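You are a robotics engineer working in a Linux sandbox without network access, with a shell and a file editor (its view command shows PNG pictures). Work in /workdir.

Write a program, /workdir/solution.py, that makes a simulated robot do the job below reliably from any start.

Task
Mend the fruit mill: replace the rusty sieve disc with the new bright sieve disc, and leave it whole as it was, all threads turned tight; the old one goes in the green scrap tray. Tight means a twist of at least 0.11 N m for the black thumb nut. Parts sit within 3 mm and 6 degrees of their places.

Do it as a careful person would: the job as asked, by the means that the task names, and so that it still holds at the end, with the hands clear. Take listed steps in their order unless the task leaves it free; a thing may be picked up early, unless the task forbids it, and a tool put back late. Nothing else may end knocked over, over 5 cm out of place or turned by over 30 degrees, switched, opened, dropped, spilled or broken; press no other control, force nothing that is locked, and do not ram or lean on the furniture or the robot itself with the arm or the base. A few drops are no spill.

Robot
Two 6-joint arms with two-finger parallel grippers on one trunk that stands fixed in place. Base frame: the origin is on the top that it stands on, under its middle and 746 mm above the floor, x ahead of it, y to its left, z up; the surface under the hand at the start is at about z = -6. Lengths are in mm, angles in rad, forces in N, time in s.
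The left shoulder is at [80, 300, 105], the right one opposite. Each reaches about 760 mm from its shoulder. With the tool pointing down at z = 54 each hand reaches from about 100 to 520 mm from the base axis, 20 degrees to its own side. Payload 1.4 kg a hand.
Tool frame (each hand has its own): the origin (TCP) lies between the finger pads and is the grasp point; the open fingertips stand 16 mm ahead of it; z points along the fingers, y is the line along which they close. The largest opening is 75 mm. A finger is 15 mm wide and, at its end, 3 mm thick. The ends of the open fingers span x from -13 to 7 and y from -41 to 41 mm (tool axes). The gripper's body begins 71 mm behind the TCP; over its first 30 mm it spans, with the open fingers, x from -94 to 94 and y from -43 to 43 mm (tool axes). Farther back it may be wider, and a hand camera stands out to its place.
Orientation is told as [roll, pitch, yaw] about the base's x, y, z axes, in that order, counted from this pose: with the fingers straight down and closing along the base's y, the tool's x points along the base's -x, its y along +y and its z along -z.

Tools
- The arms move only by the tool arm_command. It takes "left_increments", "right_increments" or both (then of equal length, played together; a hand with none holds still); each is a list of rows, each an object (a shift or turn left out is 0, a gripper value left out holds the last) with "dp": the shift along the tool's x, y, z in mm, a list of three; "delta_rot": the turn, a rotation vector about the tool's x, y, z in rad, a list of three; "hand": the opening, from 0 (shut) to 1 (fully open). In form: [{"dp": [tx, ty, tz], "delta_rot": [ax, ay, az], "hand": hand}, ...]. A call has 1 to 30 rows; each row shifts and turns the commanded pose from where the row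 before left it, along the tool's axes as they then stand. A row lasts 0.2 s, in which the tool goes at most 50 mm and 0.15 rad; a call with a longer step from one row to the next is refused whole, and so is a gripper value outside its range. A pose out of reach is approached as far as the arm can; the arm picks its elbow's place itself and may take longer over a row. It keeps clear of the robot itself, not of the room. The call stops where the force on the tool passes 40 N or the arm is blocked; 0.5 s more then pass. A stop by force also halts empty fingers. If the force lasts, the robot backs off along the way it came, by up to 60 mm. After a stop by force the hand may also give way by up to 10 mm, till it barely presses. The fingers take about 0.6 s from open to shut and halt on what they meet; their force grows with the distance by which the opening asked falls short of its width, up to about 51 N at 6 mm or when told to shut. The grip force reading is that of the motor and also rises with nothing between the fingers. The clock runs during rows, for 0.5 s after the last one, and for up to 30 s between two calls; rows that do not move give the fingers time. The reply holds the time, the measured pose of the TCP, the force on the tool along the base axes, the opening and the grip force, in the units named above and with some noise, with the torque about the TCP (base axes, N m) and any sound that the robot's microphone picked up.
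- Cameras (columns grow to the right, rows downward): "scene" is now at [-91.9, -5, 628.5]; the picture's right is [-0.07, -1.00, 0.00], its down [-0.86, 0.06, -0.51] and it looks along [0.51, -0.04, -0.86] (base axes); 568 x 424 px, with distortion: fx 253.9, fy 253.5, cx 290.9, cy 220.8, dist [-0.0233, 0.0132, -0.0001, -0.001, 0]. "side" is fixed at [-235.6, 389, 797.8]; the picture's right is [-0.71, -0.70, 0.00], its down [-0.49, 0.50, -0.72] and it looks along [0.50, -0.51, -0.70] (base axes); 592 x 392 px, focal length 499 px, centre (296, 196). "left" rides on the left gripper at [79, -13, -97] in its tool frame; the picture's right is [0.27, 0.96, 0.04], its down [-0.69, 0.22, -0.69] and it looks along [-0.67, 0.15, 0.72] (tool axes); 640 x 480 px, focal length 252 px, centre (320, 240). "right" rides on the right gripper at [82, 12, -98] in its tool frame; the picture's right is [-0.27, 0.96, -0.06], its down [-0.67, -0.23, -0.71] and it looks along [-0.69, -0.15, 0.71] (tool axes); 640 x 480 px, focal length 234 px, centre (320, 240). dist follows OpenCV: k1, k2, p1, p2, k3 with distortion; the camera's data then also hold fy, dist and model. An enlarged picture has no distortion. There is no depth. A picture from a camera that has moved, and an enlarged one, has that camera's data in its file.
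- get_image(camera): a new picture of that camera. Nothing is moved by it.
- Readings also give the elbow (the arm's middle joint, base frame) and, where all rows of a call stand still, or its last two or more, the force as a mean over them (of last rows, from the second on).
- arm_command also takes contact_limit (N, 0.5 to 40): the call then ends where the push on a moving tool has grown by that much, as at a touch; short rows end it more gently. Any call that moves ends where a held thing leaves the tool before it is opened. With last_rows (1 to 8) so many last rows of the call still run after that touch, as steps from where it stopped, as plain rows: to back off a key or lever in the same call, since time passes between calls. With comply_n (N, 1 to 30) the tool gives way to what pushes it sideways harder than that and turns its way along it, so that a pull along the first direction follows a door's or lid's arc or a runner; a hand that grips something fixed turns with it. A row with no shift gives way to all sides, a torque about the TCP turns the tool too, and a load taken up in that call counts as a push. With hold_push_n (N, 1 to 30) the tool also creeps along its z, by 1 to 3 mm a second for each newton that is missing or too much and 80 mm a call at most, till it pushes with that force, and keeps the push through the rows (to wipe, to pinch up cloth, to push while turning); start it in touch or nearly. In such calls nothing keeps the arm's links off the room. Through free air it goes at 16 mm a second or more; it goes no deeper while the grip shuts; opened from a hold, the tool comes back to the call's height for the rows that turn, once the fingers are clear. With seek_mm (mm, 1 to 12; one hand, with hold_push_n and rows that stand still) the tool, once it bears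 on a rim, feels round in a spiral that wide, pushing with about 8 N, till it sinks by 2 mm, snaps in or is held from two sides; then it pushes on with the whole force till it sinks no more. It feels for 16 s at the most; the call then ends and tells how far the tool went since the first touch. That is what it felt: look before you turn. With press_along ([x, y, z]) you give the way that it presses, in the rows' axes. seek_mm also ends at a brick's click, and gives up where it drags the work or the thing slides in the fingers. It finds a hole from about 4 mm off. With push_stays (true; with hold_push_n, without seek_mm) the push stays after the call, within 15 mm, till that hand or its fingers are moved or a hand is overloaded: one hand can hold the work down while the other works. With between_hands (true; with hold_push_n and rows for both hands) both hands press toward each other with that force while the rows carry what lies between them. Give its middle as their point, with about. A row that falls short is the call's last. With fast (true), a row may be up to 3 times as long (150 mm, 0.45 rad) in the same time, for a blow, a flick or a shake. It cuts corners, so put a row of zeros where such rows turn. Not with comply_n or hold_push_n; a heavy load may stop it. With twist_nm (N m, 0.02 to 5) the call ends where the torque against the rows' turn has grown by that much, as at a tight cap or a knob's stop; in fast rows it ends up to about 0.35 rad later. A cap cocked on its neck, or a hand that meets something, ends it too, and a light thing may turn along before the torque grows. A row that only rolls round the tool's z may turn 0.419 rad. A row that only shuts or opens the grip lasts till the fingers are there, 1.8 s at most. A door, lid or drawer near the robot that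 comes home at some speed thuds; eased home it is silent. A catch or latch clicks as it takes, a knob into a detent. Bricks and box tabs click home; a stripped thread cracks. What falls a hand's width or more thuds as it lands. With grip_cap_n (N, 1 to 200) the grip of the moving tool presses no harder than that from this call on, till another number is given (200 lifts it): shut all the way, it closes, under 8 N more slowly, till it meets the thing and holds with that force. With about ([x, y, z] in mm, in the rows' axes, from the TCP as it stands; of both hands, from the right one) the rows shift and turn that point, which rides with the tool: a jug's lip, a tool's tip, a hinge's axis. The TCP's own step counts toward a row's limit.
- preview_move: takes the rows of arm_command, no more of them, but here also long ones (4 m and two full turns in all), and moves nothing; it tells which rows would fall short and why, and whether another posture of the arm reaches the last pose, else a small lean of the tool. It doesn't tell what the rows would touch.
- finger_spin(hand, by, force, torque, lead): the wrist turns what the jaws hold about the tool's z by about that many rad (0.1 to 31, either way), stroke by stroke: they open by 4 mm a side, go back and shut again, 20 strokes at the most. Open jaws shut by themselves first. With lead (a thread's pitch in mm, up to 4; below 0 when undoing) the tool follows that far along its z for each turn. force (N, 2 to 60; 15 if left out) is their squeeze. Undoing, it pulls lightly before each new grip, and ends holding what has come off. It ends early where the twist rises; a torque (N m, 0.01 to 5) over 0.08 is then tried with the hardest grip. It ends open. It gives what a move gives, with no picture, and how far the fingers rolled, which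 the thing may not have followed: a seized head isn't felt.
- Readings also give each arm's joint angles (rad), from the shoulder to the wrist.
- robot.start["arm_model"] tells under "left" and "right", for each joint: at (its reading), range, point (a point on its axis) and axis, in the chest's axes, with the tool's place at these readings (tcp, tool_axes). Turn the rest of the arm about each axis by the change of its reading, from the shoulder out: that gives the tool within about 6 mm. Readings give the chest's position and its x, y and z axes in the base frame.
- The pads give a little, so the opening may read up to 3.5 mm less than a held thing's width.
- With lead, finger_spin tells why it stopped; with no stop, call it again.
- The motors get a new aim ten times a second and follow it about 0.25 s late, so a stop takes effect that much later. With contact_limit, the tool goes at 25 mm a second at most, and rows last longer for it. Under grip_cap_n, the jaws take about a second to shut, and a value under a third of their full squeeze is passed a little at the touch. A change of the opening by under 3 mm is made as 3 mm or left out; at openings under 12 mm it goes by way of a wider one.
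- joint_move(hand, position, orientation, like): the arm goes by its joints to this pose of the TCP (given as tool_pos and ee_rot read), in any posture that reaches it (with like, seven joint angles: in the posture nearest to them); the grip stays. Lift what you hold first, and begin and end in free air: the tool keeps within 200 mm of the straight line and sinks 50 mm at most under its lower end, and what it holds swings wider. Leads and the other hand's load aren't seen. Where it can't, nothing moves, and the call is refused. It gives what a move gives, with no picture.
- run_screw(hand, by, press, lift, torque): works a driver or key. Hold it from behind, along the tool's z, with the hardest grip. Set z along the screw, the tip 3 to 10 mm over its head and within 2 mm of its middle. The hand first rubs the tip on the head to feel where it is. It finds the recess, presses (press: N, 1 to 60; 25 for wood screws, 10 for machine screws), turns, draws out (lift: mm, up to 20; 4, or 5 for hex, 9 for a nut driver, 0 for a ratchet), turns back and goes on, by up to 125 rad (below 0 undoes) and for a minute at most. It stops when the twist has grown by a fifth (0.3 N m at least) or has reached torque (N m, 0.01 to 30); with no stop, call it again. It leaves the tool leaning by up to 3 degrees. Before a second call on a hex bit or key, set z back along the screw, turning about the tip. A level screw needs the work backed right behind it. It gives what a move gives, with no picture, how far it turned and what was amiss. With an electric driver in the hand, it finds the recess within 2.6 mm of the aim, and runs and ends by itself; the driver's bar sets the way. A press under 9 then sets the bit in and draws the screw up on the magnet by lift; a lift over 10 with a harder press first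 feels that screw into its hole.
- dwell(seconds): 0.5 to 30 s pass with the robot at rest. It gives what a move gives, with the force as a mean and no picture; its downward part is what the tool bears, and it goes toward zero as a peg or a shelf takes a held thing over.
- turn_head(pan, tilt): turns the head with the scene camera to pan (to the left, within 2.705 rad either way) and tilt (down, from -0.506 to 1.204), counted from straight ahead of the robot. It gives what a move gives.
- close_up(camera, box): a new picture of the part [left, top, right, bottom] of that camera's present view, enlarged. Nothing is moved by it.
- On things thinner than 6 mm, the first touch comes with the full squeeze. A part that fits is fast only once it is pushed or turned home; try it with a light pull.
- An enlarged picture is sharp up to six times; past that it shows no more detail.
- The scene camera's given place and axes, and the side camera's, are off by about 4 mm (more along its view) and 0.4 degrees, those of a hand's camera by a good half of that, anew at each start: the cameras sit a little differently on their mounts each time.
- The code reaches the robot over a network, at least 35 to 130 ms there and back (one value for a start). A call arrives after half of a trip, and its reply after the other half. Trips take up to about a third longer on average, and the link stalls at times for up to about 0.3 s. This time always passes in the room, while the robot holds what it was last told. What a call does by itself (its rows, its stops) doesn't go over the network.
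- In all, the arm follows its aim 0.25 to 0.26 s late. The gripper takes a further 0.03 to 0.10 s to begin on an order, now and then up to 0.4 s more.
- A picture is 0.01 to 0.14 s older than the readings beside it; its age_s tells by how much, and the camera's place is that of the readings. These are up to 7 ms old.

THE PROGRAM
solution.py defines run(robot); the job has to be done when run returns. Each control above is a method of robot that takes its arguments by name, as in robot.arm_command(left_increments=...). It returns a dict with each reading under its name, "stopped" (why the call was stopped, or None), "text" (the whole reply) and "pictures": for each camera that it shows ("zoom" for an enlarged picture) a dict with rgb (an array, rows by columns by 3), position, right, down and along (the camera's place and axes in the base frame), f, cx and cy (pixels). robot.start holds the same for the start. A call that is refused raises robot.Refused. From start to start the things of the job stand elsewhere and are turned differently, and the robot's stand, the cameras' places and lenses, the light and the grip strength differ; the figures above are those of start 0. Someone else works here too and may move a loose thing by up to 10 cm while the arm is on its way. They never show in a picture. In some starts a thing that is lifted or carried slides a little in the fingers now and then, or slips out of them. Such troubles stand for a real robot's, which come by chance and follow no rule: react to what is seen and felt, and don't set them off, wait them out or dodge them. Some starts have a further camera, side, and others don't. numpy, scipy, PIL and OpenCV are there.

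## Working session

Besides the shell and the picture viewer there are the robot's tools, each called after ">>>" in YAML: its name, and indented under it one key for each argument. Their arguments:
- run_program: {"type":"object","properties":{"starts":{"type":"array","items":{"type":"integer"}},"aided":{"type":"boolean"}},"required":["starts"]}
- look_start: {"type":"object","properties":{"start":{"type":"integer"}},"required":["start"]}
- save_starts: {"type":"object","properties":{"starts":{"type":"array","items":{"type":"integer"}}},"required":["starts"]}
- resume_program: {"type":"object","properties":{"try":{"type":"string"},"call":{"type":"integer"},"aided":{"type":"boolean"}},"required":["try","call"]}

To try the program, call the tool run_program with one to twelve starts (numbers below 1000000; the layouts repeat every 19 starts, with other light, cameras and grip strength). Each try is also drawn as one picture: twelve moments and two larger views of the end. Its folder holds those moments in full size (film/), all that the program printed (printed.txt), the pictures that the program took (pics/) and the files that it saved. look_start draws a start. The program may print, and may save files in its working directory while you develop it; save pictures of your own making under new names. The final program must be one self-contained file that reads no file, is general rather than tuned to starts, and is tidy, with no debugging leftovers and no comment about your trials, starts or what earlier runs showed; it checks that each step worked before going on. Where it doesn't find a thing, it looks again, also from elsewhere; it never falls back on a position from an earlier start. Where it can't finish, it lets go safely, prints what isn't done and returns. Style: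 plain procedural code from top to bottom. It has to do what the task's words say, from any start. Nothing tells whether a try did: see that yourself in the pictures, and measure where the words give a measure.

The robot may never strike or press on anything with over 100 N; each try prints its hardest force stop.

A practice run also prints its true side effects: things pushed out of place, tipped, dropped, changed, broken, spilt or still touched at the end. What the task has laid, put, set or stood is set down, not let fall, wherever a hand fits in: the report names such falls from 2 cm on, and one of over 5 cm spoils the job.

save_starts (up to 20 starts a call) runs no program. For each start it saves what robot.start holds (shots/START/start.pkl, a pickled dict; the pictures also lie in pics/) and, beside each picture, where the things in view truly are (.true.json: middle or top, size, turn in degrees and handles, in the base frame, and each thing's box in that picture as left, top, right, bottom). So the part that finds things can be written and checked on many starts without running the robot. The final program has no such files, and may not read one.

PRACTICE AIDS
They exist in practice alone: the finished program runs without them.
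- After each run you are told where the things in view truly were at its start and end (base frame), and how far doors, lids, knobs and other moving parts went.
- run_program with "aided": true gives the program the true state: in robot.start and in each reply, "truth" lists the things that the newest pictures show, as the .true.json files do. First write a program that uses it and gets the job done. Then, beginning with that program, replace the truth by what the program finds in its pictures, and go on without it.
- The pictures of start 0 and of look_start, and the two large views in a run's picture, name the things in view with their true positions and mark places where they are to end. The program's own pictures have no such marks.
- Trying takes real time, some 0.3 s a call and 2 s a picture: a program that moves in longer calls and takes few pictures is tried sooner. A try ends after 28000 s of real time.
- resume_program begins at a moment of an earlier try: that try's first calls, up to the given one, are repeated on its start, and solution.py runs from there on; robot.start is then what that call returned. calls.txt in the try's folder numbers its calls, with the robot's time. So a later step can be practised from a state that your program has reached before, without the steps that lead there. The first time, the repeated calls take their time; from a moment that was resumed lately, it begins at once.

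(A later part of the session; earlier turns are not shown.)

```bash
cd /workdir && sed -n 1,420p solution.py
```

```text
"""Replace the fruit mill's rusty sieve disc with the bright one.

Both arms are first calibrated on the rim of the mill's bowl. From then on all positions are in one
frame: the base's axes, with z = 0 on the table. Lengths are in mm, angles in rad, torques in N m.
"""

from contextlib import suppress

import cv2
import numpy as np
from scipy.ndimage import gaussian_filter1d
from scipy.optimize import least_squares
from scipy.spatial.transform import Rotation

UP = np.array([0.0, 0.0, 1.0])
LEVEL = np.eye(3)

# The robot.
TOOL_DOWN = np.diag([-1.0, 1.0, -1.0])
JOINTS = [0, 1, 3, 4, 5, 6]                 # which of the seven readings are joints that move
TRUNK, TRUNK_FOOT = 35.0, 65.0              # the radii to keep out of
OPENING = 75.0
PINCH = np.array([0.0, 0.0, 11.6])          # where the fingertips grip, from the TCP
LEAST_ELBOW_BEND = 0.5
STIFFNESS = np.array([80.0, 80.0, 80.0, 10.0, 10.0, 10.0])
FRICTION_LAG = np.array([7.0, 17.0, 15.0, 13.0, 10.0, 12.0]) * 1e-3
SHAKE = FRICTION_LAG * [1, 1, -1, 1, 1, 1]
SAG = np.array([0.0, -4.0, -3.0, 0.0, 0.0, 0.0]) * 1e-3

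# The work space.
BENCH = np.array([300.0, 0.0, 0.0])         # its middle
TABLE_DEPTH = 6.0                           # how far under the base the table is, until it is measured
SIDE_ROOM = 470.0                           # how far out the hands go to look or to set things down
CLEAR = 190.0                               # the height at which the fingers pass over everything
WIDE_BERTH, NARROW_BERTH = 17.0, 2.0        # how near the hand may come to the mill and the trunk


class Trouble(Exception):
    """A step did not work."""


# ---------------------------------------------------------------- geometry

def turn(vector):
    """Rotation matrix of a rotation vector."""
    return cv2.Rodrigues(np.asarray(vector, float))[0]


def turn_vector(matrix):
    return Rotation.from_matrix(matrix).as_rotvec()


def squared(matrix):
    """The rotation nearest to a matrix of rounded figures."""
    u, _, v = np.linalg.svd(matrix)
    return u @ v


def wrap(angle):
    return (angle + np.pi) % (2 * np.pi) - np.pi


def heading(vector):
    return np.arctan2(vector[1], vector[0])


def level(angle):
    """The horizontal unit vector with this heading."""
    return np.array([np.cos(angle), np.sin(angle), 0.0])


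def apart(a, b):
    """Horizontal distance."""
    return np.hypot(a[0] - b[0], a[1] - b[1])


def aimed(yaw, lean):
    """Tool axes with the jaws level, the camera facing yaw and the fingers leaning that way."""
    return turn(UP * yaw) @ turn([0, -lean, 0]) @ TOOL_DOWN


def aim_of(axes):
    """The yaw and lean of tool axes."""
    yaw = wrap(heading(axes[:, 1]) - np.pi / 2)
    return yaw, np.arcsin(axes[:, 2] @ level(yaw))


# ---------------------------------------------------------------- arm model

def make_arm(robot, name, mill):
    """All that is known of an arm: its links, its camera, its calibration, its readings and what it holds."""
    start = robot.start
    model = start["arm_model"][name]
    chest = np.array(start["chest position"])
    axes = np.array(model["axis"])[JOINTS]
    arm = dict(robot=robot, name=name, mill=mill, holds=None, berth=WIDE_BERTH,
               at=np.array(model["at"])[JOINTS], limits=np.array(model["range"])[JOINTS],
               points=np.array(model["point"])[JOINTS] + chest, axes=axes / np.linalg.norm(axes, axis=1)[:, None],
               tcp=np.array(model["tcp"]) + chest, tool=squared(np.array(model["tool_axes"]).T),
               offsets=np.zeros(6), shift=np.zeros(3), origin=UP * TABLE_DEPTH, bias=SAG)
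    arm["base"] = arm["points"][0] * [1, 1, 0]
    arm["q"] = arm["command"] = arm["at"].copy()
    picture = start["pictures"][name]
    arm["eye"] = arm["tool"].T @ (picture["position"] - arm["tcp"])
    arm["eye_axes"] = arm["tool"].T @ camera_axes(picture)
    view = make_view(picture)
    arm["lens"] = {key: view[key] for key in ("f", "centre", "size")}
    note_readings(arm, start)
    return arm


def chain(arm, q):
    """Nominal TCP, tool axes and Jacobian at the joint angles q."""
    axes, origin = np.eye(3), np.zeros(3)
    pivots, spins = [], []
    for point, axis, angle in zip(arm["points"], arm["axes"], q - arm["at"]):
        pivots.append(axes @ point + origin)
        spins.append(axes @ axis)
        axes = axes @ turn(axis * angle)
        origin = pivots[-1] - axes @ point
    tcp = axes @ arm["tcp"] + origin
    spins = np.array(spins)
    return tcp, axes @ arm["tool"], np.vstack([np.cross(spins, tcp - np.array(pivots)).T, spins.T])


def chain_angles(arm, position, axes, q):
    """Joint angles near q that give the nominal pose, or None."""
    weights = np.array([1, 1, 1, 200, 200, 200.0])
    for _ in range(40):
        tcp, tool, jacobian = chain(arm, q)
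        error = np.r_[position - tcp, turn_vector(axes @ tool.T)] * weights
        if np.abs(error).max() < 0.01:
            return q
        jacobian = jacobian * weights[:, None]
        step = np.linalg.solve(jacobian.T @ jacobian + 25 * np.eye(6), jacobian.T @ error)
        q = q + step * min(1.0, 0.4 / np.abs(step).max())
    return None


def tool_pose(arm, q=None):
    """Where the fingers truly are at these joint readings."""
    tcp, axes, _ = chain(arm, (arm["q"] if q is None else q) + arm["offsets"])
    return arm["origin"] + tcp + axes @ PINCH, axes


def angles_for(arm, position, axes, near=None, margin=0.03):
    """Joint readings that truly put the fingers at this pose, or None if it is out of reach."""
    if near is None:
        near = arm["at"].copy()
        near[0] += arm["axes"][0][2] * heading(position - arm["base"])
    q = chain_angles(arm, position - arm["origin"] - axes @ PINCH, axes, near + arm["offsets"])
    if q is None:
        return None
    q = q - arm["offsets"]
    inside = np.all(q > arm["limits"][:, 0] + margin) and np.all(q < arm["limits"][:, 1] - margin)
    return q if inside else None


def note_readings(arm, reply):
    """Take over a reply; the tool's pose tells the joint angles more finely than their own readings do."""
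    name = arm["name"]
    axes = Rotation.from_euler("xyz", reply[name + "_ee_rot"]).as_matrix() @ TOOL_DOWN
    coarse = np.array(reply[name + "_joint angles"])[JOINTS]
    fine = chain_angles(arm, np.array(reply[name + "_tool_pos"]), axes, coarse)
    arm["q"] = coarse if fine is None else fine
    arm["width"] = reply[name + "_gripper_width"]
    arm["reply"] = reply


# ---------------------------------------------------------------- pictures

def camera_axes(picture):
    return squared(np.array([picture["right"], picture["down"], picture["along"]]).T)


def make_view(picture, arm=None):
    """A picture with its pinhole camera; a hand camera is placed by the arm's calibration."""
    view = dict(rgb=picture["rgb"], f=picture["f"], centre=np.array([picture["cx"], picture["cy"]]),
                size=np.array(picture["rgb"].shape[1::-1], float),
                position=picture["position"] + UP * TABLE_DEPTH, axes=camera_axes(picture),
                hidden=np.zeros(picture["rgb"].shape[:2], np.uint8))
    if "dist" in picture:
        lens = np.array([[picture["f"], 0, picture["cx"] - 0.5], [0, picture["fy"], picture["cy"] - 0.5], [0, 0, 1]])
        pinhole = lens.copy()
        pinhole[1, 1] = picture["f"]
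        view["rgb"] = cv2.undistort(picture["rgb"], lens, np.array(picture["dist"]), None, pinhole)
    view["image"] = cv2.GaussianBlur(view["rgb"].astype(np.float32), (0, 0), 0.8)
    if arm is not None:
        axes = view["axes"] @ arm["eye_axes"].T
        q = chain_angles(arm, picture["position"] - axes @ arm["eye"], axes, arm["q"])
        view["q"] = arm["q"] if q is None else q
        view["position"], view["axes"] = eye_pose(arm, view["q"])
    return view


def eye_pose(arm, q):
    tcp, axes, _ = chain(arm, q + arm["offsets"])
    return arm["origin"] + tcp + axes @ (arm["eye"] + arm["shift"]), axes @ arm["eye_axes"]


def project(view, points):
    local = (points - view["position"]) @ view["axes"]
    return view["centre"] + view["f"] * local[..., :2] / np.maximum(local[..., 2:], 1.0)


def sight_line(view, pixels):
    flat = (np.asarray(pixels, float) - view["centre"]) / view["f"]
    lines = np.concatenate([flat, np.ones(flat.shape[:-1] + (1,))], -1) @ view["axes"].T
    return lines / np.linalg.norm(lines, axis=-1, keepdims=True)


def sample(image, pixels):
    maps = (pixels - 0.5).astype(np.float32)
    return cv2.remap(image, maps, None, cv2.INTER_LINEAR, borderMode=cv2.BORDER_REPLICATE)


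def hide(view, points):
    """Leave out of account the part of a picture that the hull of these points covers."""
    hull = cv2.convexHull(np.clip(project(view, points), -5000, 5000).astype(np.int32))
    cv2.fillConvexPoly(view["hidden"], hull, 1)
    cv2.polylines(view["hidden"], [hull], True, 1, 5)


def in_picture(view, pixels):
    inside = np.all((pixels > 3) & (pixels < view["size"] - 3), -1)
    cells = (pixels * inside[..., None]).astype(int)
    return inside & (view["hidden"][cells[..., 1], cells[..., 0]] == 0)


# An outline is an array of rows [point, tangent, polarity]. Polarity is +1 where the picture gets
# brighter to the right of the tangent (outward, for a ring seen from above), -1 darker, 0 unknown.

def ring(radius, height, polarity=0, count=120):
    angles = np.arange(count) * 2 * np.pi / count
    cos, sin, one = np.cos(angles), np.sin(angles), np.ones(count)
    return np.c_[radius * cos, radius * sin, height * one, -sin, cos, 0 * one, polarity * one]


def polyline(corners, polarity=0, spacing=2.0):
    rows = []
    for a, b in zip(np.array(corners[:-1], float), np.array(corners[1:], float)):
        length = np.linalg.norm(b - a)
        count = max(2, int(round(length / spacing)))
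        rows += [np.r_[a + (b - a) * (k + 0.5) / count, (b - a) / length, polarity] for k in range(count)]
    return np.array(rows)


def flanks(eye, radius, low, high, polarity=0, x=0.0):
    """The two side lines of an upright cylinder as seen from the eye."""
    middle = np.array([x, 0.0, 0.0])
    toward, spread = heading(eye - middle), np.arccos(min(radius / apart(eye, middle), 1.0))
    a, b = (middle + radius * level(toward + side * spread) for side in (1, -1))
    return np.vstack([polyline([a + UP * low, a + UP * high], polarity, 1.5),
                      polyline([b + UP * high, b + UP * low], polarity, 1.5)])


def drawn(view, outline, position, axes):
    """Pixels of an outline at a pose, and its normals in the picture."""
    points = outline[:, :3] @ axes.T + position
    pixels = project(view, points)
    along = project(view, points + 0.1 * outline[:, 3:6] @ axes.T) - pixels
    along /= np.maximum(np.linalg.norm(along, axis=1, keepdims=True), 1e-9)
    return pixels, np.c_[-along[:, 1], along[:, 0]]


def find_edges(view, outline, position, axes, reach):
    """The best edge within reach pixels of each outline point: pixel, normal and whether there is one."""
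    pixels, normals = drawn(view, outline, position, axes)
    steps = np.arange(-reach - 1, reach + 1.01, 0.5)
    across = pixels[:, None] + normals[:, None] * steps[None, :, None]
    along = np.c_[normals[:, 1], -normals[:, 0]][:, None]
    profile = sum(sample(view["image"], across + k * along) for k in (-2, -1, 0, 1, 2)) / 5
    slope = profile[:, 2:] - profile[:, :-2]
    polarity = outline[:, 6:]
    strength = np.where(polarity == 0, np.linalg.norm(slope, axis=2), np.maximum(polarity * slope.sum(2) / 1.7, 0))
    steps = steps[1:-1]
    best = np.argmax((strength * np.exp(-0.5 * (steps / reach) ** 2))[:, 1:-1], 1) + 1
    before, peak, after = (strength[np.arange(len(best)), best + k] for k in (-1, 0, 1))
    offset = steps[best] + 0.25 * np.clip((before - after) / np.minimum(before - 2 * peak + after, -1e-6), -1, 1)
    found = in_picture(view, pixels) & (peak > 2.5) & (peak >= before) & (peak >= after)
    return pixels + normals * offset[:, None], normals, found


def fit_outline(view, outline, position, axes, reaches, slack):
    """Move an outline onto the edges in a view. slack is how far each of the pose's six figures
    (mm and rad, in the thing's own axes) may be off. Gives the pose and the number of matched points."""
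    slack = np.array(slack, float)
    change = np.zeros(6)

    def posed(x):
        return position + axes @ (x[:3] * slack[:3]), axes @ turn(x[3:] * slack[3:])

    def misses(x):
        at, turned = posed(x)
        return ((project(view, outline[:, :3] @ turned.T + at) - edges) * normals).sum(1)[found]

    for reach in reaches:
        edges, normals, found = find_edges(view, outline, *posed(change), reach)
        for _ in range(6):
            miss = misses(change)
            slopes = np.array([misses(change + 1e-3 * unit) - miss for unit in np.eye(6)]).T * 1e3
            weights = 1 / ((reach / 5) ** 2 + miss ** 2)
            normal = slopes.T @ (slopes * weights[:, None]) + 4 * np.eye(6)
            change = change - np.linalg.solve(normal, slopes.T @ (weights * miss) + 4 * change)
    return (*posed(change), np.sum(np.abs(misses(change)) < 0.4 * reaches[-1]))


# ---------------------------------------------------------------- motion

def jump(arm, q):
    """A move by the joints, after which it is known exactly where the command stands."""
    position, axes, _ = chain(arm, q)
    angles = Rotation.from_matrix(axes @ TOOL_DOWN).as_euler("xyz")
    reply = arm["robot"].joint_move(hand=arm["name"], position=position.tolist(), orientation=angles.tolist(),
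                                    like=np.insert(q, 2, 0.0).tolist())
    note_readings(arm, reply)
    arm["command"] = q.copy()


def pin_command(arm):
    """Do away with the drift that many increments leave in the command; a refusal leaves it as it is."""
    with suppress(arm["robot"].Refused):
        jump(arm, arm["command"])


def play(arm, commands, width=None, **options):
    """Run the arm through commanded joint angles; width is the opening asked from the first row on."""
    rows, last = [], arm["command"]
    position, axes, _ = chain(arm, last)
    for command in commands:
        command = np.clip(command, arm["limits"][:, 0] + 0.002, arm["limits"][:, 1] - 0.002)
        goal, goal_axes, _ = chain(arm, command)
        way, swing = np.linalg.norm(goal - position), np.linalg.norm(turn_vector(axes.T @ goal_axes))
        parts = int(max(way / 40, swing / 0.145)) + 1
        for k in range(1, parts + 1):
            to, to_axes, _ = chain(arm, last + (command - last) * k / parts)
            rows.append({"dp": (axes.T @ (to - position)).tolist(),
                         "delta_rot": turn_vector(axes.T @ to_axes).tolist()})
            position, axes = to, to_axes
        last = command
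    if width is not None:
        rows[0]["hand"] = float(np.clip(width / OPENING, 0, 1))
    for first in range(0, len(rows), 30):
        reply = arm["robot"].arm_command(**{arm["name"] + "_increments": rows[first:first + 30]}, **options)
        note_readings(arm, reply)
        if reply["stopped"] or "out of reach" in reply["text"]:
            arm["command"] = arm["q"].copy()
            pin_command(arm)
            raise Trouble(f"the {arm['name']} arm was stopped: {reply['stopped'] or 'out of reach'}")
    arm["command"] = last


def joint_path(arm, poses):
    """Joint angles for a series of poses. At the end of the reach the fingers lean outward as little as will do."""
    path = [arm["q"]]
    for position, axes in poses:
        outward = level(facing(arm, position) - np.pi / 2)
        for tilt in np.arange(0, 0.12 if arm["holds"] else 0.6, 0.01):
            q = angles_for(arm, position, turn(outward * tilt) @ axes, path[-1], margin=-0.03)
            if q is not None and q[2] > LEAST_ELBOW_BEND:
                break
        else:
            raise Trouble(f"the {arm['name']} hand cannot reach {np.round(position)}")
        path.append(q)
    return path[1:]


def spring_wind(arm, q, force):
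    """How far the command must lead the joints for the fingers to exert this force."""
    return chain(arm, q)[2][:3].T @ np.asarray(force, float) / 1000 / STIFFNESS


def follow(arm, poses, force=(0, 0, 0), shake=0.0, **options):
    """Pass through true poses, one a row, leading each joint by its friction or shaking it loose."""
    path = joint_path(arm, poses)
    commands = []
    for k, (before, q) in enumerate(zip([arm["q"]] + path, path)):
        if shake:
            lead = shake * SHAKE * (-1) ** k
        else:
            lead = 0.85 * FRICTION_LAG * np.clip((q - before) / 0.001, -1, 1)
        commands.append(q + arm["bias"] + lead + spring_wind(arm, q, force))
    play(arm, commands + [commands[-1] - lead * (2 if shake else 0), commands[-1] - lead], **options)


def glide(arm, position, axes, step=10.0, **options):
    """Go in a straight line, step mm a row at most, slowing down at the end."""
    here, here_axes = tool_pose(arm)
    swing = turn_vector(axes @ here_axes.T)
    count = int(max(np.linalg.norm(position - here) / step, np.linalg.norm(swing) / 0.1)) + 1
    parts = np.r_[np.arange(1, count), count - np.array([0.5, 0.15, 0] if step > 5 else [0])] / count
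    follow(arm, [(here + (position - here) * s, turn(swing * s) @ here_axes) for s in parts], **options)


def pivot(arm, middle, angle, climb=0.0, step=0.125, **options):
    """Turn the hand about the upright through middle, step rad a row."""
    here, axes = tool_pose(arm)
    count = int(abs(angle) / step) + 1
    swings = [(s, turn(UP * angle * s)) for s in np.arange(1, count + 1) / count]
    follow(arm, [(middle + swing @ (here - middle) + UP * climb * s, swing @ axes) for s, swing in swings], **options)


def settle(arm, position, axes, tolerance=1.0, tries=3):
    """Come to rest at a pose in free air by shaking the joints ever more gently, and learn how far they sag.
    The shoulder sticks too hard for that, so the elbow and the wrist make up for where it has stopped."""
    q = joint_path(arm, [(position, axes)])[0]
    tip = arm["holds"]["held"][0] if arm["holds"] else np.zeros(3)
    jacobian = chain(arm, q + arm["offsets"])[2]
    shifts = jacobian[:3] + np.cross(jacobian[3:].T, axes @ (PINCH + tip)).T
    idle = np.r_[0, 1, np.linalg.lstsq(shifts[:, 2:4], -shifts[:, 1], rcond=None)[0], 0, 0]
    for _ in range(tries):
        rest = q + idle * np.clip(arm["q"][1] - q[1], -0.014, 0.014) + arm["bias"]
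        play(arm, [rest + SHAKE * size * (-1) ** k for k, size in enumerate(np.linspace(2.2, 0.8, 12))] + [rest])
        short = q - arm["q"] + idle * (arm["q"][1] - q[1])
        arm["bias"] = np.clip(arm["bias"] + short * np.clip(np.abs(short) / 0.012, 0.4, 0.8), SAG - 0.012, SAG + 0.012)
        here, here_axes = tool_pose(arm)
        miss = here + here_axes @ tip - position - axes @ tip
        if np.hypot(miss[0], miss[1]) < tolerance and abs(miss[2]) < 1 + tolerance:
            break
```

```bash
cd /workdir && sed -n 420,860p solution.py
```

```text
def grip(arm, width, cap=200):
    """Set the opening, or shut with at most cap newtons."""
    play(arm, [arm["command"]], width=width, grip_cap_n=cap)


def relax(arm):
    """Take back whatever push the arm exerts."""
    play(arm, [arm["q"] + arm["bias"]])


def travel(arm, position, axes, **options):
    """Swing by the joints to a pose; both ends must be clear above the work."""
    q = angles_for(arm, position, axes, margin=0.0)
    if q is None:
        raise Trouble(f"the {arm['name']} hand cannot reach {np.round(position)}")
    start = arm["command"]
    count = int(np.abs(q - start).max() / 0.09) + 2
    eased = 0.5 - 0.5 * np.cos(np.pi * np.arange(1, count + 1) / count)
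    arm["bias"] = SAG
    play(arm, [start + (q + SAG - start) * s for s in eased], **options)


# ---------------------------------------------------------------- choosing postures

def facing(arm, position):
    return heading(position - arm["base"])


def gap_to_mill(mill, points):
    """Horizontal distance from the bowl and its handle."""
    away = (points - mill["position"])[..., :2]
    way = level(mill["handle"])[:2]
    beside = away - np.clip(away @ way, 0, 170)[..., None] * way
    return np.minimum(np.linalg.norm(away, axis=-1) - 105, np.linalg.norm(beside, axis=-1) - 15)


def hand_fits(arm, position, axes):
    """Whether the hand can take this pose without meeting the robot or the mill."""
    mill = arm["mill"]
    eye = position + axes @ (arm["eye"] - PINCH)
    if eye[2] < 210 and (apart(eye, arm["base"]) < 140 or apart(position, arm["base"]) < 155):
        return False
    beside_mill = position[2] < 150 and apart(position, mill["position"]) > 60
    for part, radius in ((eye, 10), (position + axes @ [-15, 0, -85], 43), (position + axes @ [-60, 0, -85], 43)):
        gap_to_trunk = apart(part, arm["origin"]) - (TRUNK_FOOT if part[2] < 80 else TRUNK)
        if min(gap_to_trunk, gap_to_mill(mill, part) if beside_mill else np.inf) < radius + arm["berth"]:
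            return False
    return angles_for(arm, position, axes, margin=0.06) is not None


def find_stance(arm, positions, leans, yaw=None):
    """The yaw nearest to the given one and the least lean with which the hand fits at all these places, or None."""
    ahead = facing(arm, positions[0])
    wished = 0.0 if yaw is None else wrap(yaw - ahead)
    choices = [(wished + swing, lean) for swing in 0.2 * np.arange(-16, 17) if abs(wished + swing) < 2.0
               for lean in np.arange(leans[0], leans[-1] + 0.001, 0.04)]
    for swing, lean in sorted(choices, key=lambda choice: abs(choice[0] - wished) + 2 * choice[1]):
        if all(hand_fits(arm, position, aimed(ahead + swing, lean)) for position in positions):
            return ahead + swing, lean
    return None


def stance(arm, positions, leans, yaw=None):
    found = find_stance(arm, positions, leans, yaw)
    if found is None:
        raise Trouble(f"the {arm['name']} hand cannot reach {np.round(positions[0])}")
    return found


def clear_height(arm):
    """How high the fingers must be to pass over the mill with what they hold."""
    thing = arm["holds"]
    return CLEAR + (max(0, thing["held"][0][2] + thing["below"] - 32) if thing else 0)


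def pose_above(arm, position, yaw=None, lean=0.15):
    """A pose clear above a position, as near to this yaw and lean as the arm can take."""
    top = position * [1, 1, 0] + UP * clear_height(arm)
    return top, aimed(*stance(arm, [top], (lean, max(lean, 1.0)), yaw))


def rise(arm):
    """Go straight up, clear of everything."""
    position, axes = tool_pose(arm)
    if position[2] < clear_height(arm) - 12:
        glide(arm, *pose_above(arm, position, *aim_of(axes)), step=18)


def go_above(arm, position, yaw=None, lean=0.15, **options):
    rise(arm)
    travel(arm, *pose_above(arm, position, yaw, lean), **options)
    pin_command(arm)


def overlook(arm, place, **options):
    """Stand so that the hand's camera sees the table around a place, without going out toward the walls."""
    distance = np.clip(apart(place, arm["base"]) - (130 if arm["holds"] else 80), 140, 400)
    go_above(arm, np.clip(arm["base"] + level(facing(arm, place)) * distance, -SIDE_ROOM, SIDE_ROOM), **options)


def resting_pose(arm):
    bearing = 0.9 * np.sign(arm["base"][1])
    return arm["base"] + level(bearing) * 220 + UP * 210, aimed(bearing, 0.3)


def park(arm):
    rise(arm)
    travel(arm, *resting_pose(arm))


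# ---------------------------------------------------------------- recognising the parts

RIM_HEIGHT, RIM_INNER, RIM_OUTER = 103.0, 90.8, 93.9
POST_TOP = 126.0
HOLE_RINGS = np.array([18.0, 26.0, 34.0, 42.0, 50.0])
NUT_RADIUS, NUT_HEIGHT, NUT_COLLAR = 14.15, 14.0, 4.0
PADDLE = np.array([[-14.2, -12.6, -1.4], [-50.2, -20.2, -9.0], [-52.2, 20.3, 9.3], [-12.9, 12.3, 9.3]])
KNOB = np.array([66.3, 0.0, 70.0])


def flattened(view, position, axes, span, step):
    """The picture laid on a plane: a grid of points, their log colours, and which of them are in view."""
    line = np.arange(-span, span + step / 2, step)
    points = position + line[None, :, None] * axes[:, 0] + line[:, None, None] * axes[:, 1]
    pixels = project(view, points)
    ahead = (points - view["position"]) @ view["axes"][:, 2] > 20
    return points, np.log(sample(view["image"], pixels) + 10), in_picture(view, pixels) & ahead


def radii(span, step):
    """How far each point of a square grid is from its middle."""
    line = np.arange(-span, span + step / 2, step)
    return np.hypot(line[None, :], line[:, None])


def filtered(image, pattern):
    return cv2.filter2D(image.astype(np.float32), -1, pattern.astype(np.float32), borderType=cv2.BORDER_CONSTANT)


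def best_point(points, scores):
    return points.reshape(-1, 3)[scores.argmax()]


def spot_mill(view, near, span):
    """Roughly where a picture shows the bowl's rim: how well, and the mill's foot point."""
    points, colours, visible = flattened(view, near + UP * RIM_HEIGHT, LEVEL, span + 100, 2.0)
    slopes = np.array(np.gradient(cv2.GaussianBlur(colours.mean(2), (0, 0), 1.2)))
    slopes *= visible / (np.hypot(*slopes) + 0.02)
    radius = radii(100, 2.0)
    band = np.abs(radius - RIM_INNER + 2) < 3
    scores = sum(filtered(slope, band * way / band.sum()) for slope, way in zip(slopes, np.gradient(radius, 2.0)))
    return scores.max(), best_point(points, scores) - UP * RIM_HEIGHT


def likely_poses(view, outline, position, span):
    """Poses at which a level outline lies on strong edges, from a search over its bearing and distance."""
    shade = cv2.GaussianBlur(np.log(view["image"].mean(2) + 15), (0, 0), 2.5)
    slopes = np.dstack([cv2.Sobel(shade, cv2.CV_32F, 1, 0), cv2.Sobel(shade, cv2.CV_32F, 0, 1)]) * 12
    angles = np.arange(-span, span + 1e-6, 4.0 / view["f"])
    grid = np.stack(np.meshgrid(angles, angles, [0]), -1).reshape(-1, 3)
    swings = Rotation.from_rotvec(grid @ view["axes"].T).as_matrix()
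    found = []
    for farther in np.linspace(-0.65 * span, 0.65 * span, 7):
        at = (position - view["position"]) * (1 + farther)
        normals = drawn(view, outline, at + view["position"], LEVEL)[1]
        points = np.einsum("kij,nj->kni", swings, outline[:, :3] + at) + view["position"]
        scores = np.clip((sample(slopes, project(view, points)) * normals).sum(2), -1, 3).mean(1)
        best = scores.argmax()
        found.append((scores[best], swings[best] @ at + view["position"], swings[best]))
    return [entry[1:] for entry in sorted(found, key=lambda entry: -entry[0])[:4]]


def fit_rim(view, middle, span, tilt):
    """The middle and axes of the bowl's rim, or None. span and tilt are how far the camera's aim may be off."""
    inner, outer = ring(RIM_INNER, 0, 1), ring(RIM_OUTER, 0)
    slack = [20, 20, 20, tilt, tilt, 0]
    fits = []
    for position, axes in [(middle, LEVEL)] + likely_poses(view, inner, middle, span):
        position, axes, _ = fit_outline(view, inner, position, axes if tilt > span / 2 else LEVEL, (12, 8, 6, 4), slack)
        fits.append(fit_outline(view, np.vstack([inner, outer]), position, axes, (3, 2), slack))
    position, axes, count = max(fits, key=lambda fit: fit[2])
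    visible = in_picture(view, drawn(view, inner, position, axes)[0]).sum()
    return (position, axes) if count >= max(40, visible) else None


def colours_at(view, points):
    """The log colours of those of the points that are in view, and which these are."""
    pixels = project(view, points)
    return np.log(sample(view["image"], pixels[None])[0] + 10), in_picture(view, pixels)


def red_bearing(views, middle, radius):
    """In which direction from a point something red stands at this distance."""
    circle = ring(radius, 0, count=360)[:, :3]
    votes = 0
    for view in views:
        colours, visible = colours_at(view, circle + middle)
        votes += np.clip(colours @ [1, -2, 1] - 0.2, 0, 0.2) * visible
    if votes.max() < 0.03:
        raise Trouble("the mill's red grips are not to be seen")
    return heading(circle[gaussian_filter1d(votes, 8, mode="wrap").argmax()])


def dark_spots(view, position, axes, span, step, rusty):
    """The grid on a plane, where it shows holes in rusty or in bright metal, and the exact pixels of these."""
    points, colours, visible = flattened(view, position, axes, span, step)
    shade = cv2.GaussianBlur(colours[..., 0], (0, 0), 1.3 / step) * (1.3 / step) ** 2 / 4
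    xx, xy, yy = (cv2.Sobel(shade, cv2.CV_32F, 2 - k, k) for k in range(3))
    depth = (xx + yy) / 2 - np.hypot((xx - yy) / 2, xy)
    window = np.ones((2 * int(2.5 / step) + 1,) * 2, np.uint8)
    spots = (depth == cv2.dilate(depth, window)) & (depth > 0.025) & (depth > 0.2 * (xx + yy)) & visible
    spots &= (cv2.GaussianBlur(colours[..., 0] - colours[..., 1], (0, 0), 3 / step) > 0.25) == rusty
    weights = np.maximum(depth, 0).astype(float) ** 2 + 1e-9
    middles = cv2.blur(points * weights[..., None], window.shape)[spots] / cv2.blur(weights, window.shape)[spots, None]
    return points, spots, project(view, middles)


def fit_holes(view, pixels, position, axes):
    """The pose of a disc's plate that puts these pixels on its rings of holes, and how many lie there."""
    lines = sight_line(view, pixels)

    def posed(x):
        return position + x[:3], axes @ turn([x[3] / 100, x[4] / 100, 0])

    def misses(x):
        at, turned = posed(x)
        eye, rays = (view["position"] - at) @ turned, lines @ turned
        radius = np.linalg.norm(eye - rays * eye[2] / rays[:, 2:], axis=1)
        return np.r_[radius - HOLE_RINGS[np.abs(radius[:, None] - HOLE_RINGS).argmin(1)], x / 50]

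    x = np.zeros(5)
    for scale in (1.5, 0.4):
        x = least_squares(misses, x, loss="cauchy", f_scale=scale, max_nfev=20).x
    return (*posed(x), np.sum(np.abs(misses(x)[:-5]) < 0.4))


def fit_disc(view, disc, span):
    """The pose of a sieve disc's plate near where it is thought to be, or None."""
    radius = radii(54, 1.0)
    pattern = np.cos(2 * np.pi * (radius - HOLE_RINGS[0]) / 8) * (np.abs(radius - 34) < 20)
    axes = disc["axes"]
    for higher in (0, -5, 5, -10, 10):
        position = disc["position"] + axes[:, 2] * higher
        points, spots, pixels = dark_spots(view, position, axes, span + 55, 1.0, disc["rusty"])
        votes = filtered(spots, pattern)
        if votes.max() >= 12:
            pose = fit_holes(view, pixels, best_point(points, votes), axes)[:2]
            pixels = dark_spots(view, *pose, 53, 0.5, disc["rusty"])[2]
            *pose, count = fit_holes(view, pixels, *pose)
            if count >= max(35, 0.65 * len(pixels)):
                return pose
    return None


def fit_best(view, outline, starts, slack, share):
    """The best fit of an outline from several starting poses, if this share of it is matched."""
    pixel = np.linalg.norm(starts[0][0] - view["position"]) / view["f"]
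    reaches = [max(2, round(size / pixel)) for size in (3.0, 2.0, 1.2, 0.6)]
    fits = [fit_outline(view, outline, *start, reaches, slack) for start in starts]
    position, axes, count = max(fits, key=lambda fit: fit[2])
    visible = in_picture(view, drawn(view, outline, position, axes)[0]).sum()
    return (position, axes) if count >= share * max(visible, 0.4 * len(outline)) else None


def dark_blobs(view, position, span):
    """The three likeliest places within span of a position at which something dark of the nut's size lies."""
    points, colours, visible = flattened(view, position + UP * NUT_HEIGHT / 2, LEVEL, span + 30, 1.5)
    radius = radii(30, 1.5)
    core, halo = (radius < 12).astype(np.uint8), (np.abs(radius - 27) < 1.5).astype(np.uint8)
    shade = colours[..., 0]
    contrast = cv2.erode(np.where(visible, shade, 5.0), halo) - cv2.dilate(np.where(visible, shade, 9.0), core)
    scores = np.where(contrast > 0.15, contrast - filtered(shade, (radius < 20) / (radius < 20).sum()), -99)
    peaks = (scores > -99) & (scores == cv2.dilate(scores, (radius < 20).astype(np.uint8)))
    return list(points[peaks][np.argsort(-scores[peaks])[:3]] - UP * NUT_HEIGHT / 2)


def fit_nut(view, nut, span):
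    """The pose of the thumb nut's lower face near where it is thought to be, or None."""
    axes = nut["axes"]
    top, bottom = ring(NUT_RADIUS, NUT_HEIGHT, 1, 60), ring(NUT_RADIUS, NUT_COLLAR, 1, 60)
    bore = ring(4.25, NUT_HEIGHT, 0, 20)
    for position in (dark_blobs(view, nut["position"], span) if span > 10 else []) + [nut["position"]]:
        eye = (view["position"] - position) @ axes
        near = top[:, :2] @ eye[:2] > NUT_RADIUS ** 2
        outline = np.vstack([top[~near], bottom[near], flanks(eye, NUT_RADIUS, 5, 13, 1), bore])
        starts = [(position + axes[:, 2] * higher, axes) for higher in (0, -3, 3, -6)]
        starts += [(position + aside, axes) for aside in ring(4.0, 0, count=8)[:, :3]]
        pose = fit_best(view, outline, starts, [3, 3, 3] + [0.03 if nut["held"] else 0.005] * 2 + [0], 0.48)
        if pose is not None:
            return pose
    return None


def fit_crank(view, crank, span):
    """The pose of the lower end of the crank's sleeve, with x toward the knob, or None."""
    position, axes = crank["position"], crank["axes"]
    eye = (view["position"] - position) @ axes
    outline = np.vstack([polyline(PADDLE), polyline(PADDLE * [-1, -1, 1], spacing=4),
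                         polyline([[20, 6, 46], [55, 6, 46]], spacing=3),
                         polyline([[20, -6, 46], [55, -6, 46]], spacing=3),
                         flanks(eye, 10.8, 58, 76, x=KNOB[0]), flanks(eye, 10, 12, 40),
                         ring(10, 62.5, 0, 30), ring(4.5, 62.5, 1, 14)])
    starts = [(position + axes[:, 2] * higher, axes @ turn(UP * yaw))
              for higher in np.arange(3, -span - 1, -3) for yaw in (0, -0.12, 0.12, -0.24, 0.24)]
    return fit_best(view, outline, starts, [3, 3, 3, 0.05, 0.05, 0.1], 0.45)


def table_colour(view):
    """The log colour of the smooth, well lit part of the table, taken near the middle of the bench."""
    _, colours, visible = flattened(view, BENCH, LEVEL, 960, 8.0)
    distance = radii(960, 8.0)
    visible &= distance <= max(360, np.percentile(distance[visible], 15))
    shade = colours.mean(2)
    rough = cv2.morphologyEx(shade, cv2.MORPH_GRADIENT, np.ones((5, 5), np.uint8))
    even = visible & (rough <= np.percentile(rough[visible], 35))
    return np.median(colours[even & (shade >= np.percentile(shade[even], 35))], 0)


def is_green(colours, view):
    return (colours - table_colour(view)) @ [-1, 1, 0] > 0.14


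def spot_tray(view):
    """How much of the green tray a view shows, and the middle of its floor."""
    points, colours, visible = flattened(view, BENCH + UP * 14, LEVEL, 640, 4.0)
    like_table = np.abs((colours - table_colour(view)).mean(2)) < 0.35
    pattern = np.clip((110 - radii(112, 4.0)) / 35, 0, 1)
    scores = filtered(visible * np.where(is_green(colours, view), 1.0, -1.0 * like_table), pattern / pattern.sum())
    return scores.max(), best_point(points, scores) - UP * 10


def bare_table(view, mill):
    """A grid on the table, and how far each of its points is from the mill and from all else that the view shows."""
    points, colours, visible = flattened(view, BENCH, LEVEL, 680, 4.0)
    colours = cv2.GaussianBlur(colours - table_colour(view), (0, 0), 1.0)
    shade = colours.mean(2)
    smooth = np.hypot(*np.gradient(shade)) < 0.022
    plain = visible & smooth & (np.ptp(colours, axis=2) < 0.09) & (np.abs(shade + 0.12) < 0.33)
    for height in (RIM_HEIGHT / 2, RIM_HEIGHT):
        plain |= gap_to_mill(mill, points + (view["position"] - points) * height / view["position"][2]) < 12
    bare = cv2.morphologyEx(plain.astype(np.uint8), cv2.MORPH_OPEN, (radii(36, 4.0) < 37).astype(np.uint8))
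    return points, np.minimum(cv2.distanceTransform(bare, cv2.DIST_L2, 5) * 4.0, gap_to_mill(mill, points))


# ---------------------------------------------------------------- looking

FINGER = np.array([[8.0, 7.1, -22], [7.95, 2.5, 3.8], [7.2, 0, 4.3], [-3.45, 0, 4.2], [-20.0, 0, -15]])
FINGER_ROOT = np.array([[8, 0, -83], [8, 22, -83], [-70, 0, -60], [-70, 45, -60], [-80, 45, -83]])
HAND_BODY = np.array([[x, y, z] for x in (-94, 8) for y in (-46, 46) for z in (-80, -130)])


def around(position, radius, heights=(0,)):
    """Points on level circles round a position."""
    return np.vstack([ring(radius, height, count=16)[:, :3] + position for height in heights])


def scene_view(robot):
    return make_view(robot.get_image(camera="scene")["pictures"]["scene"])


def close_view(arm, points):
    """A picture from the hand, enlarged to the given points."""
    position, axes = eye_pose(arm, arm["q"])
    size = arm["lens"]["size"]
    pixels = np.clip(project(dict(arm["lens"], position=position, axes=axes), points), 0, size)
    low, high = pixels.min(0), pixels.max(0)
    half = size / 2 * np.clip(((high - low + 16) / size).max(), 1 / 6, 1)
    middle = np.clip((low + high) / 2, half, size - half)
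    box = np.round(np.r_[middle - half, middle + half]).astype(int)
    return make_view(arm["robot"].close_up(camera=arm["name"], box=box.tolist())["pictures"]["zoom"], arm)


def look(arm, points):
    """A close view in which the hand itself is left out of account."""
    view = close_view(arm, points)
    position, axes = tool_pose(arm, view["q"])
    finger = np.vstack([FINGER, FINGER_ROOT]) + [0, arm["width"] / 2, 0]
    for part in (finger, finger * [1, -1, 1], HAND_BODY):
        hide(view, part @ axes.T + position)
    return view


def look_past(arm, points):
    """A close view in which what the hand holds is left out of account too."""
    view = look(arm, points)
    thing = arm["holds"]
    if thing:
        position, axes = pose_in_hand(arm)
        hide(view, around(np.zeros(3), thing["radius"], (-thing["below"], 10)) @ axes.T + position)
    return view


def pose_in_hand(arm, q=None):
    position, axes = tool_pose(arm, q)
    offset, turned = arm["holds"]["held"]
    return position + axes @ offset, axes @ turned


def note_hold(arm, thing, q=None):
    position, axes = tool_pose(arm, q)
    arm["holds"] = thing
    thing["held"] = (thing["position"] - position) @ axes, axes.T @ thing["axes"]


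def sight(arm, thing, span):
    """Look for a thing within span of where it is thought to be, and note its pose if it is there."""
    held = arm["holds"] is thing
    if held:
        thing["position"], thing["axes"] = pose_in_hand(arm)
    view = look(arm, around(thing["position"], thing["radius"] + span, (-10, thing["height"])))
    seen = thing["fit"](view, thing, span)
    if seen is None:
        return False
    thing["position"], thing["axes"] = seen
    if held:
        note_hold(arm, thing, view["q"])
    return True


def sight_mill(arm):
    """Note where the mill stands, as seen from the hand above it."""
    mill = arm["mill"]
    middle = mill["position"] + UP * RIM_HEIGHT
    view = look_past(arm, around(middle, 105))
    seen = fit_rim(view, middle, 0.05, 0.004)
    mill["lost"] = seen is None
    if mill["lost"]:
        raise Trouble("the mill is not where it was")
    mill["position"] = seen[0] - UP * RIM_HEIGHT


def lookouts(arm, first):
    """Places on the table that the arm can overlook, from the given one outward."""
    fan = [arm["base"] + level(bearing) * distance for distance, count in ((250, 5), (420, 7))
           for bearing in np.linspace(-1.3, 1.3, count)]
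    return [first * [1, 1, 0]] + sorted(fan, key=lambda place: apart(place, first))


def seek(arm, thing):
```

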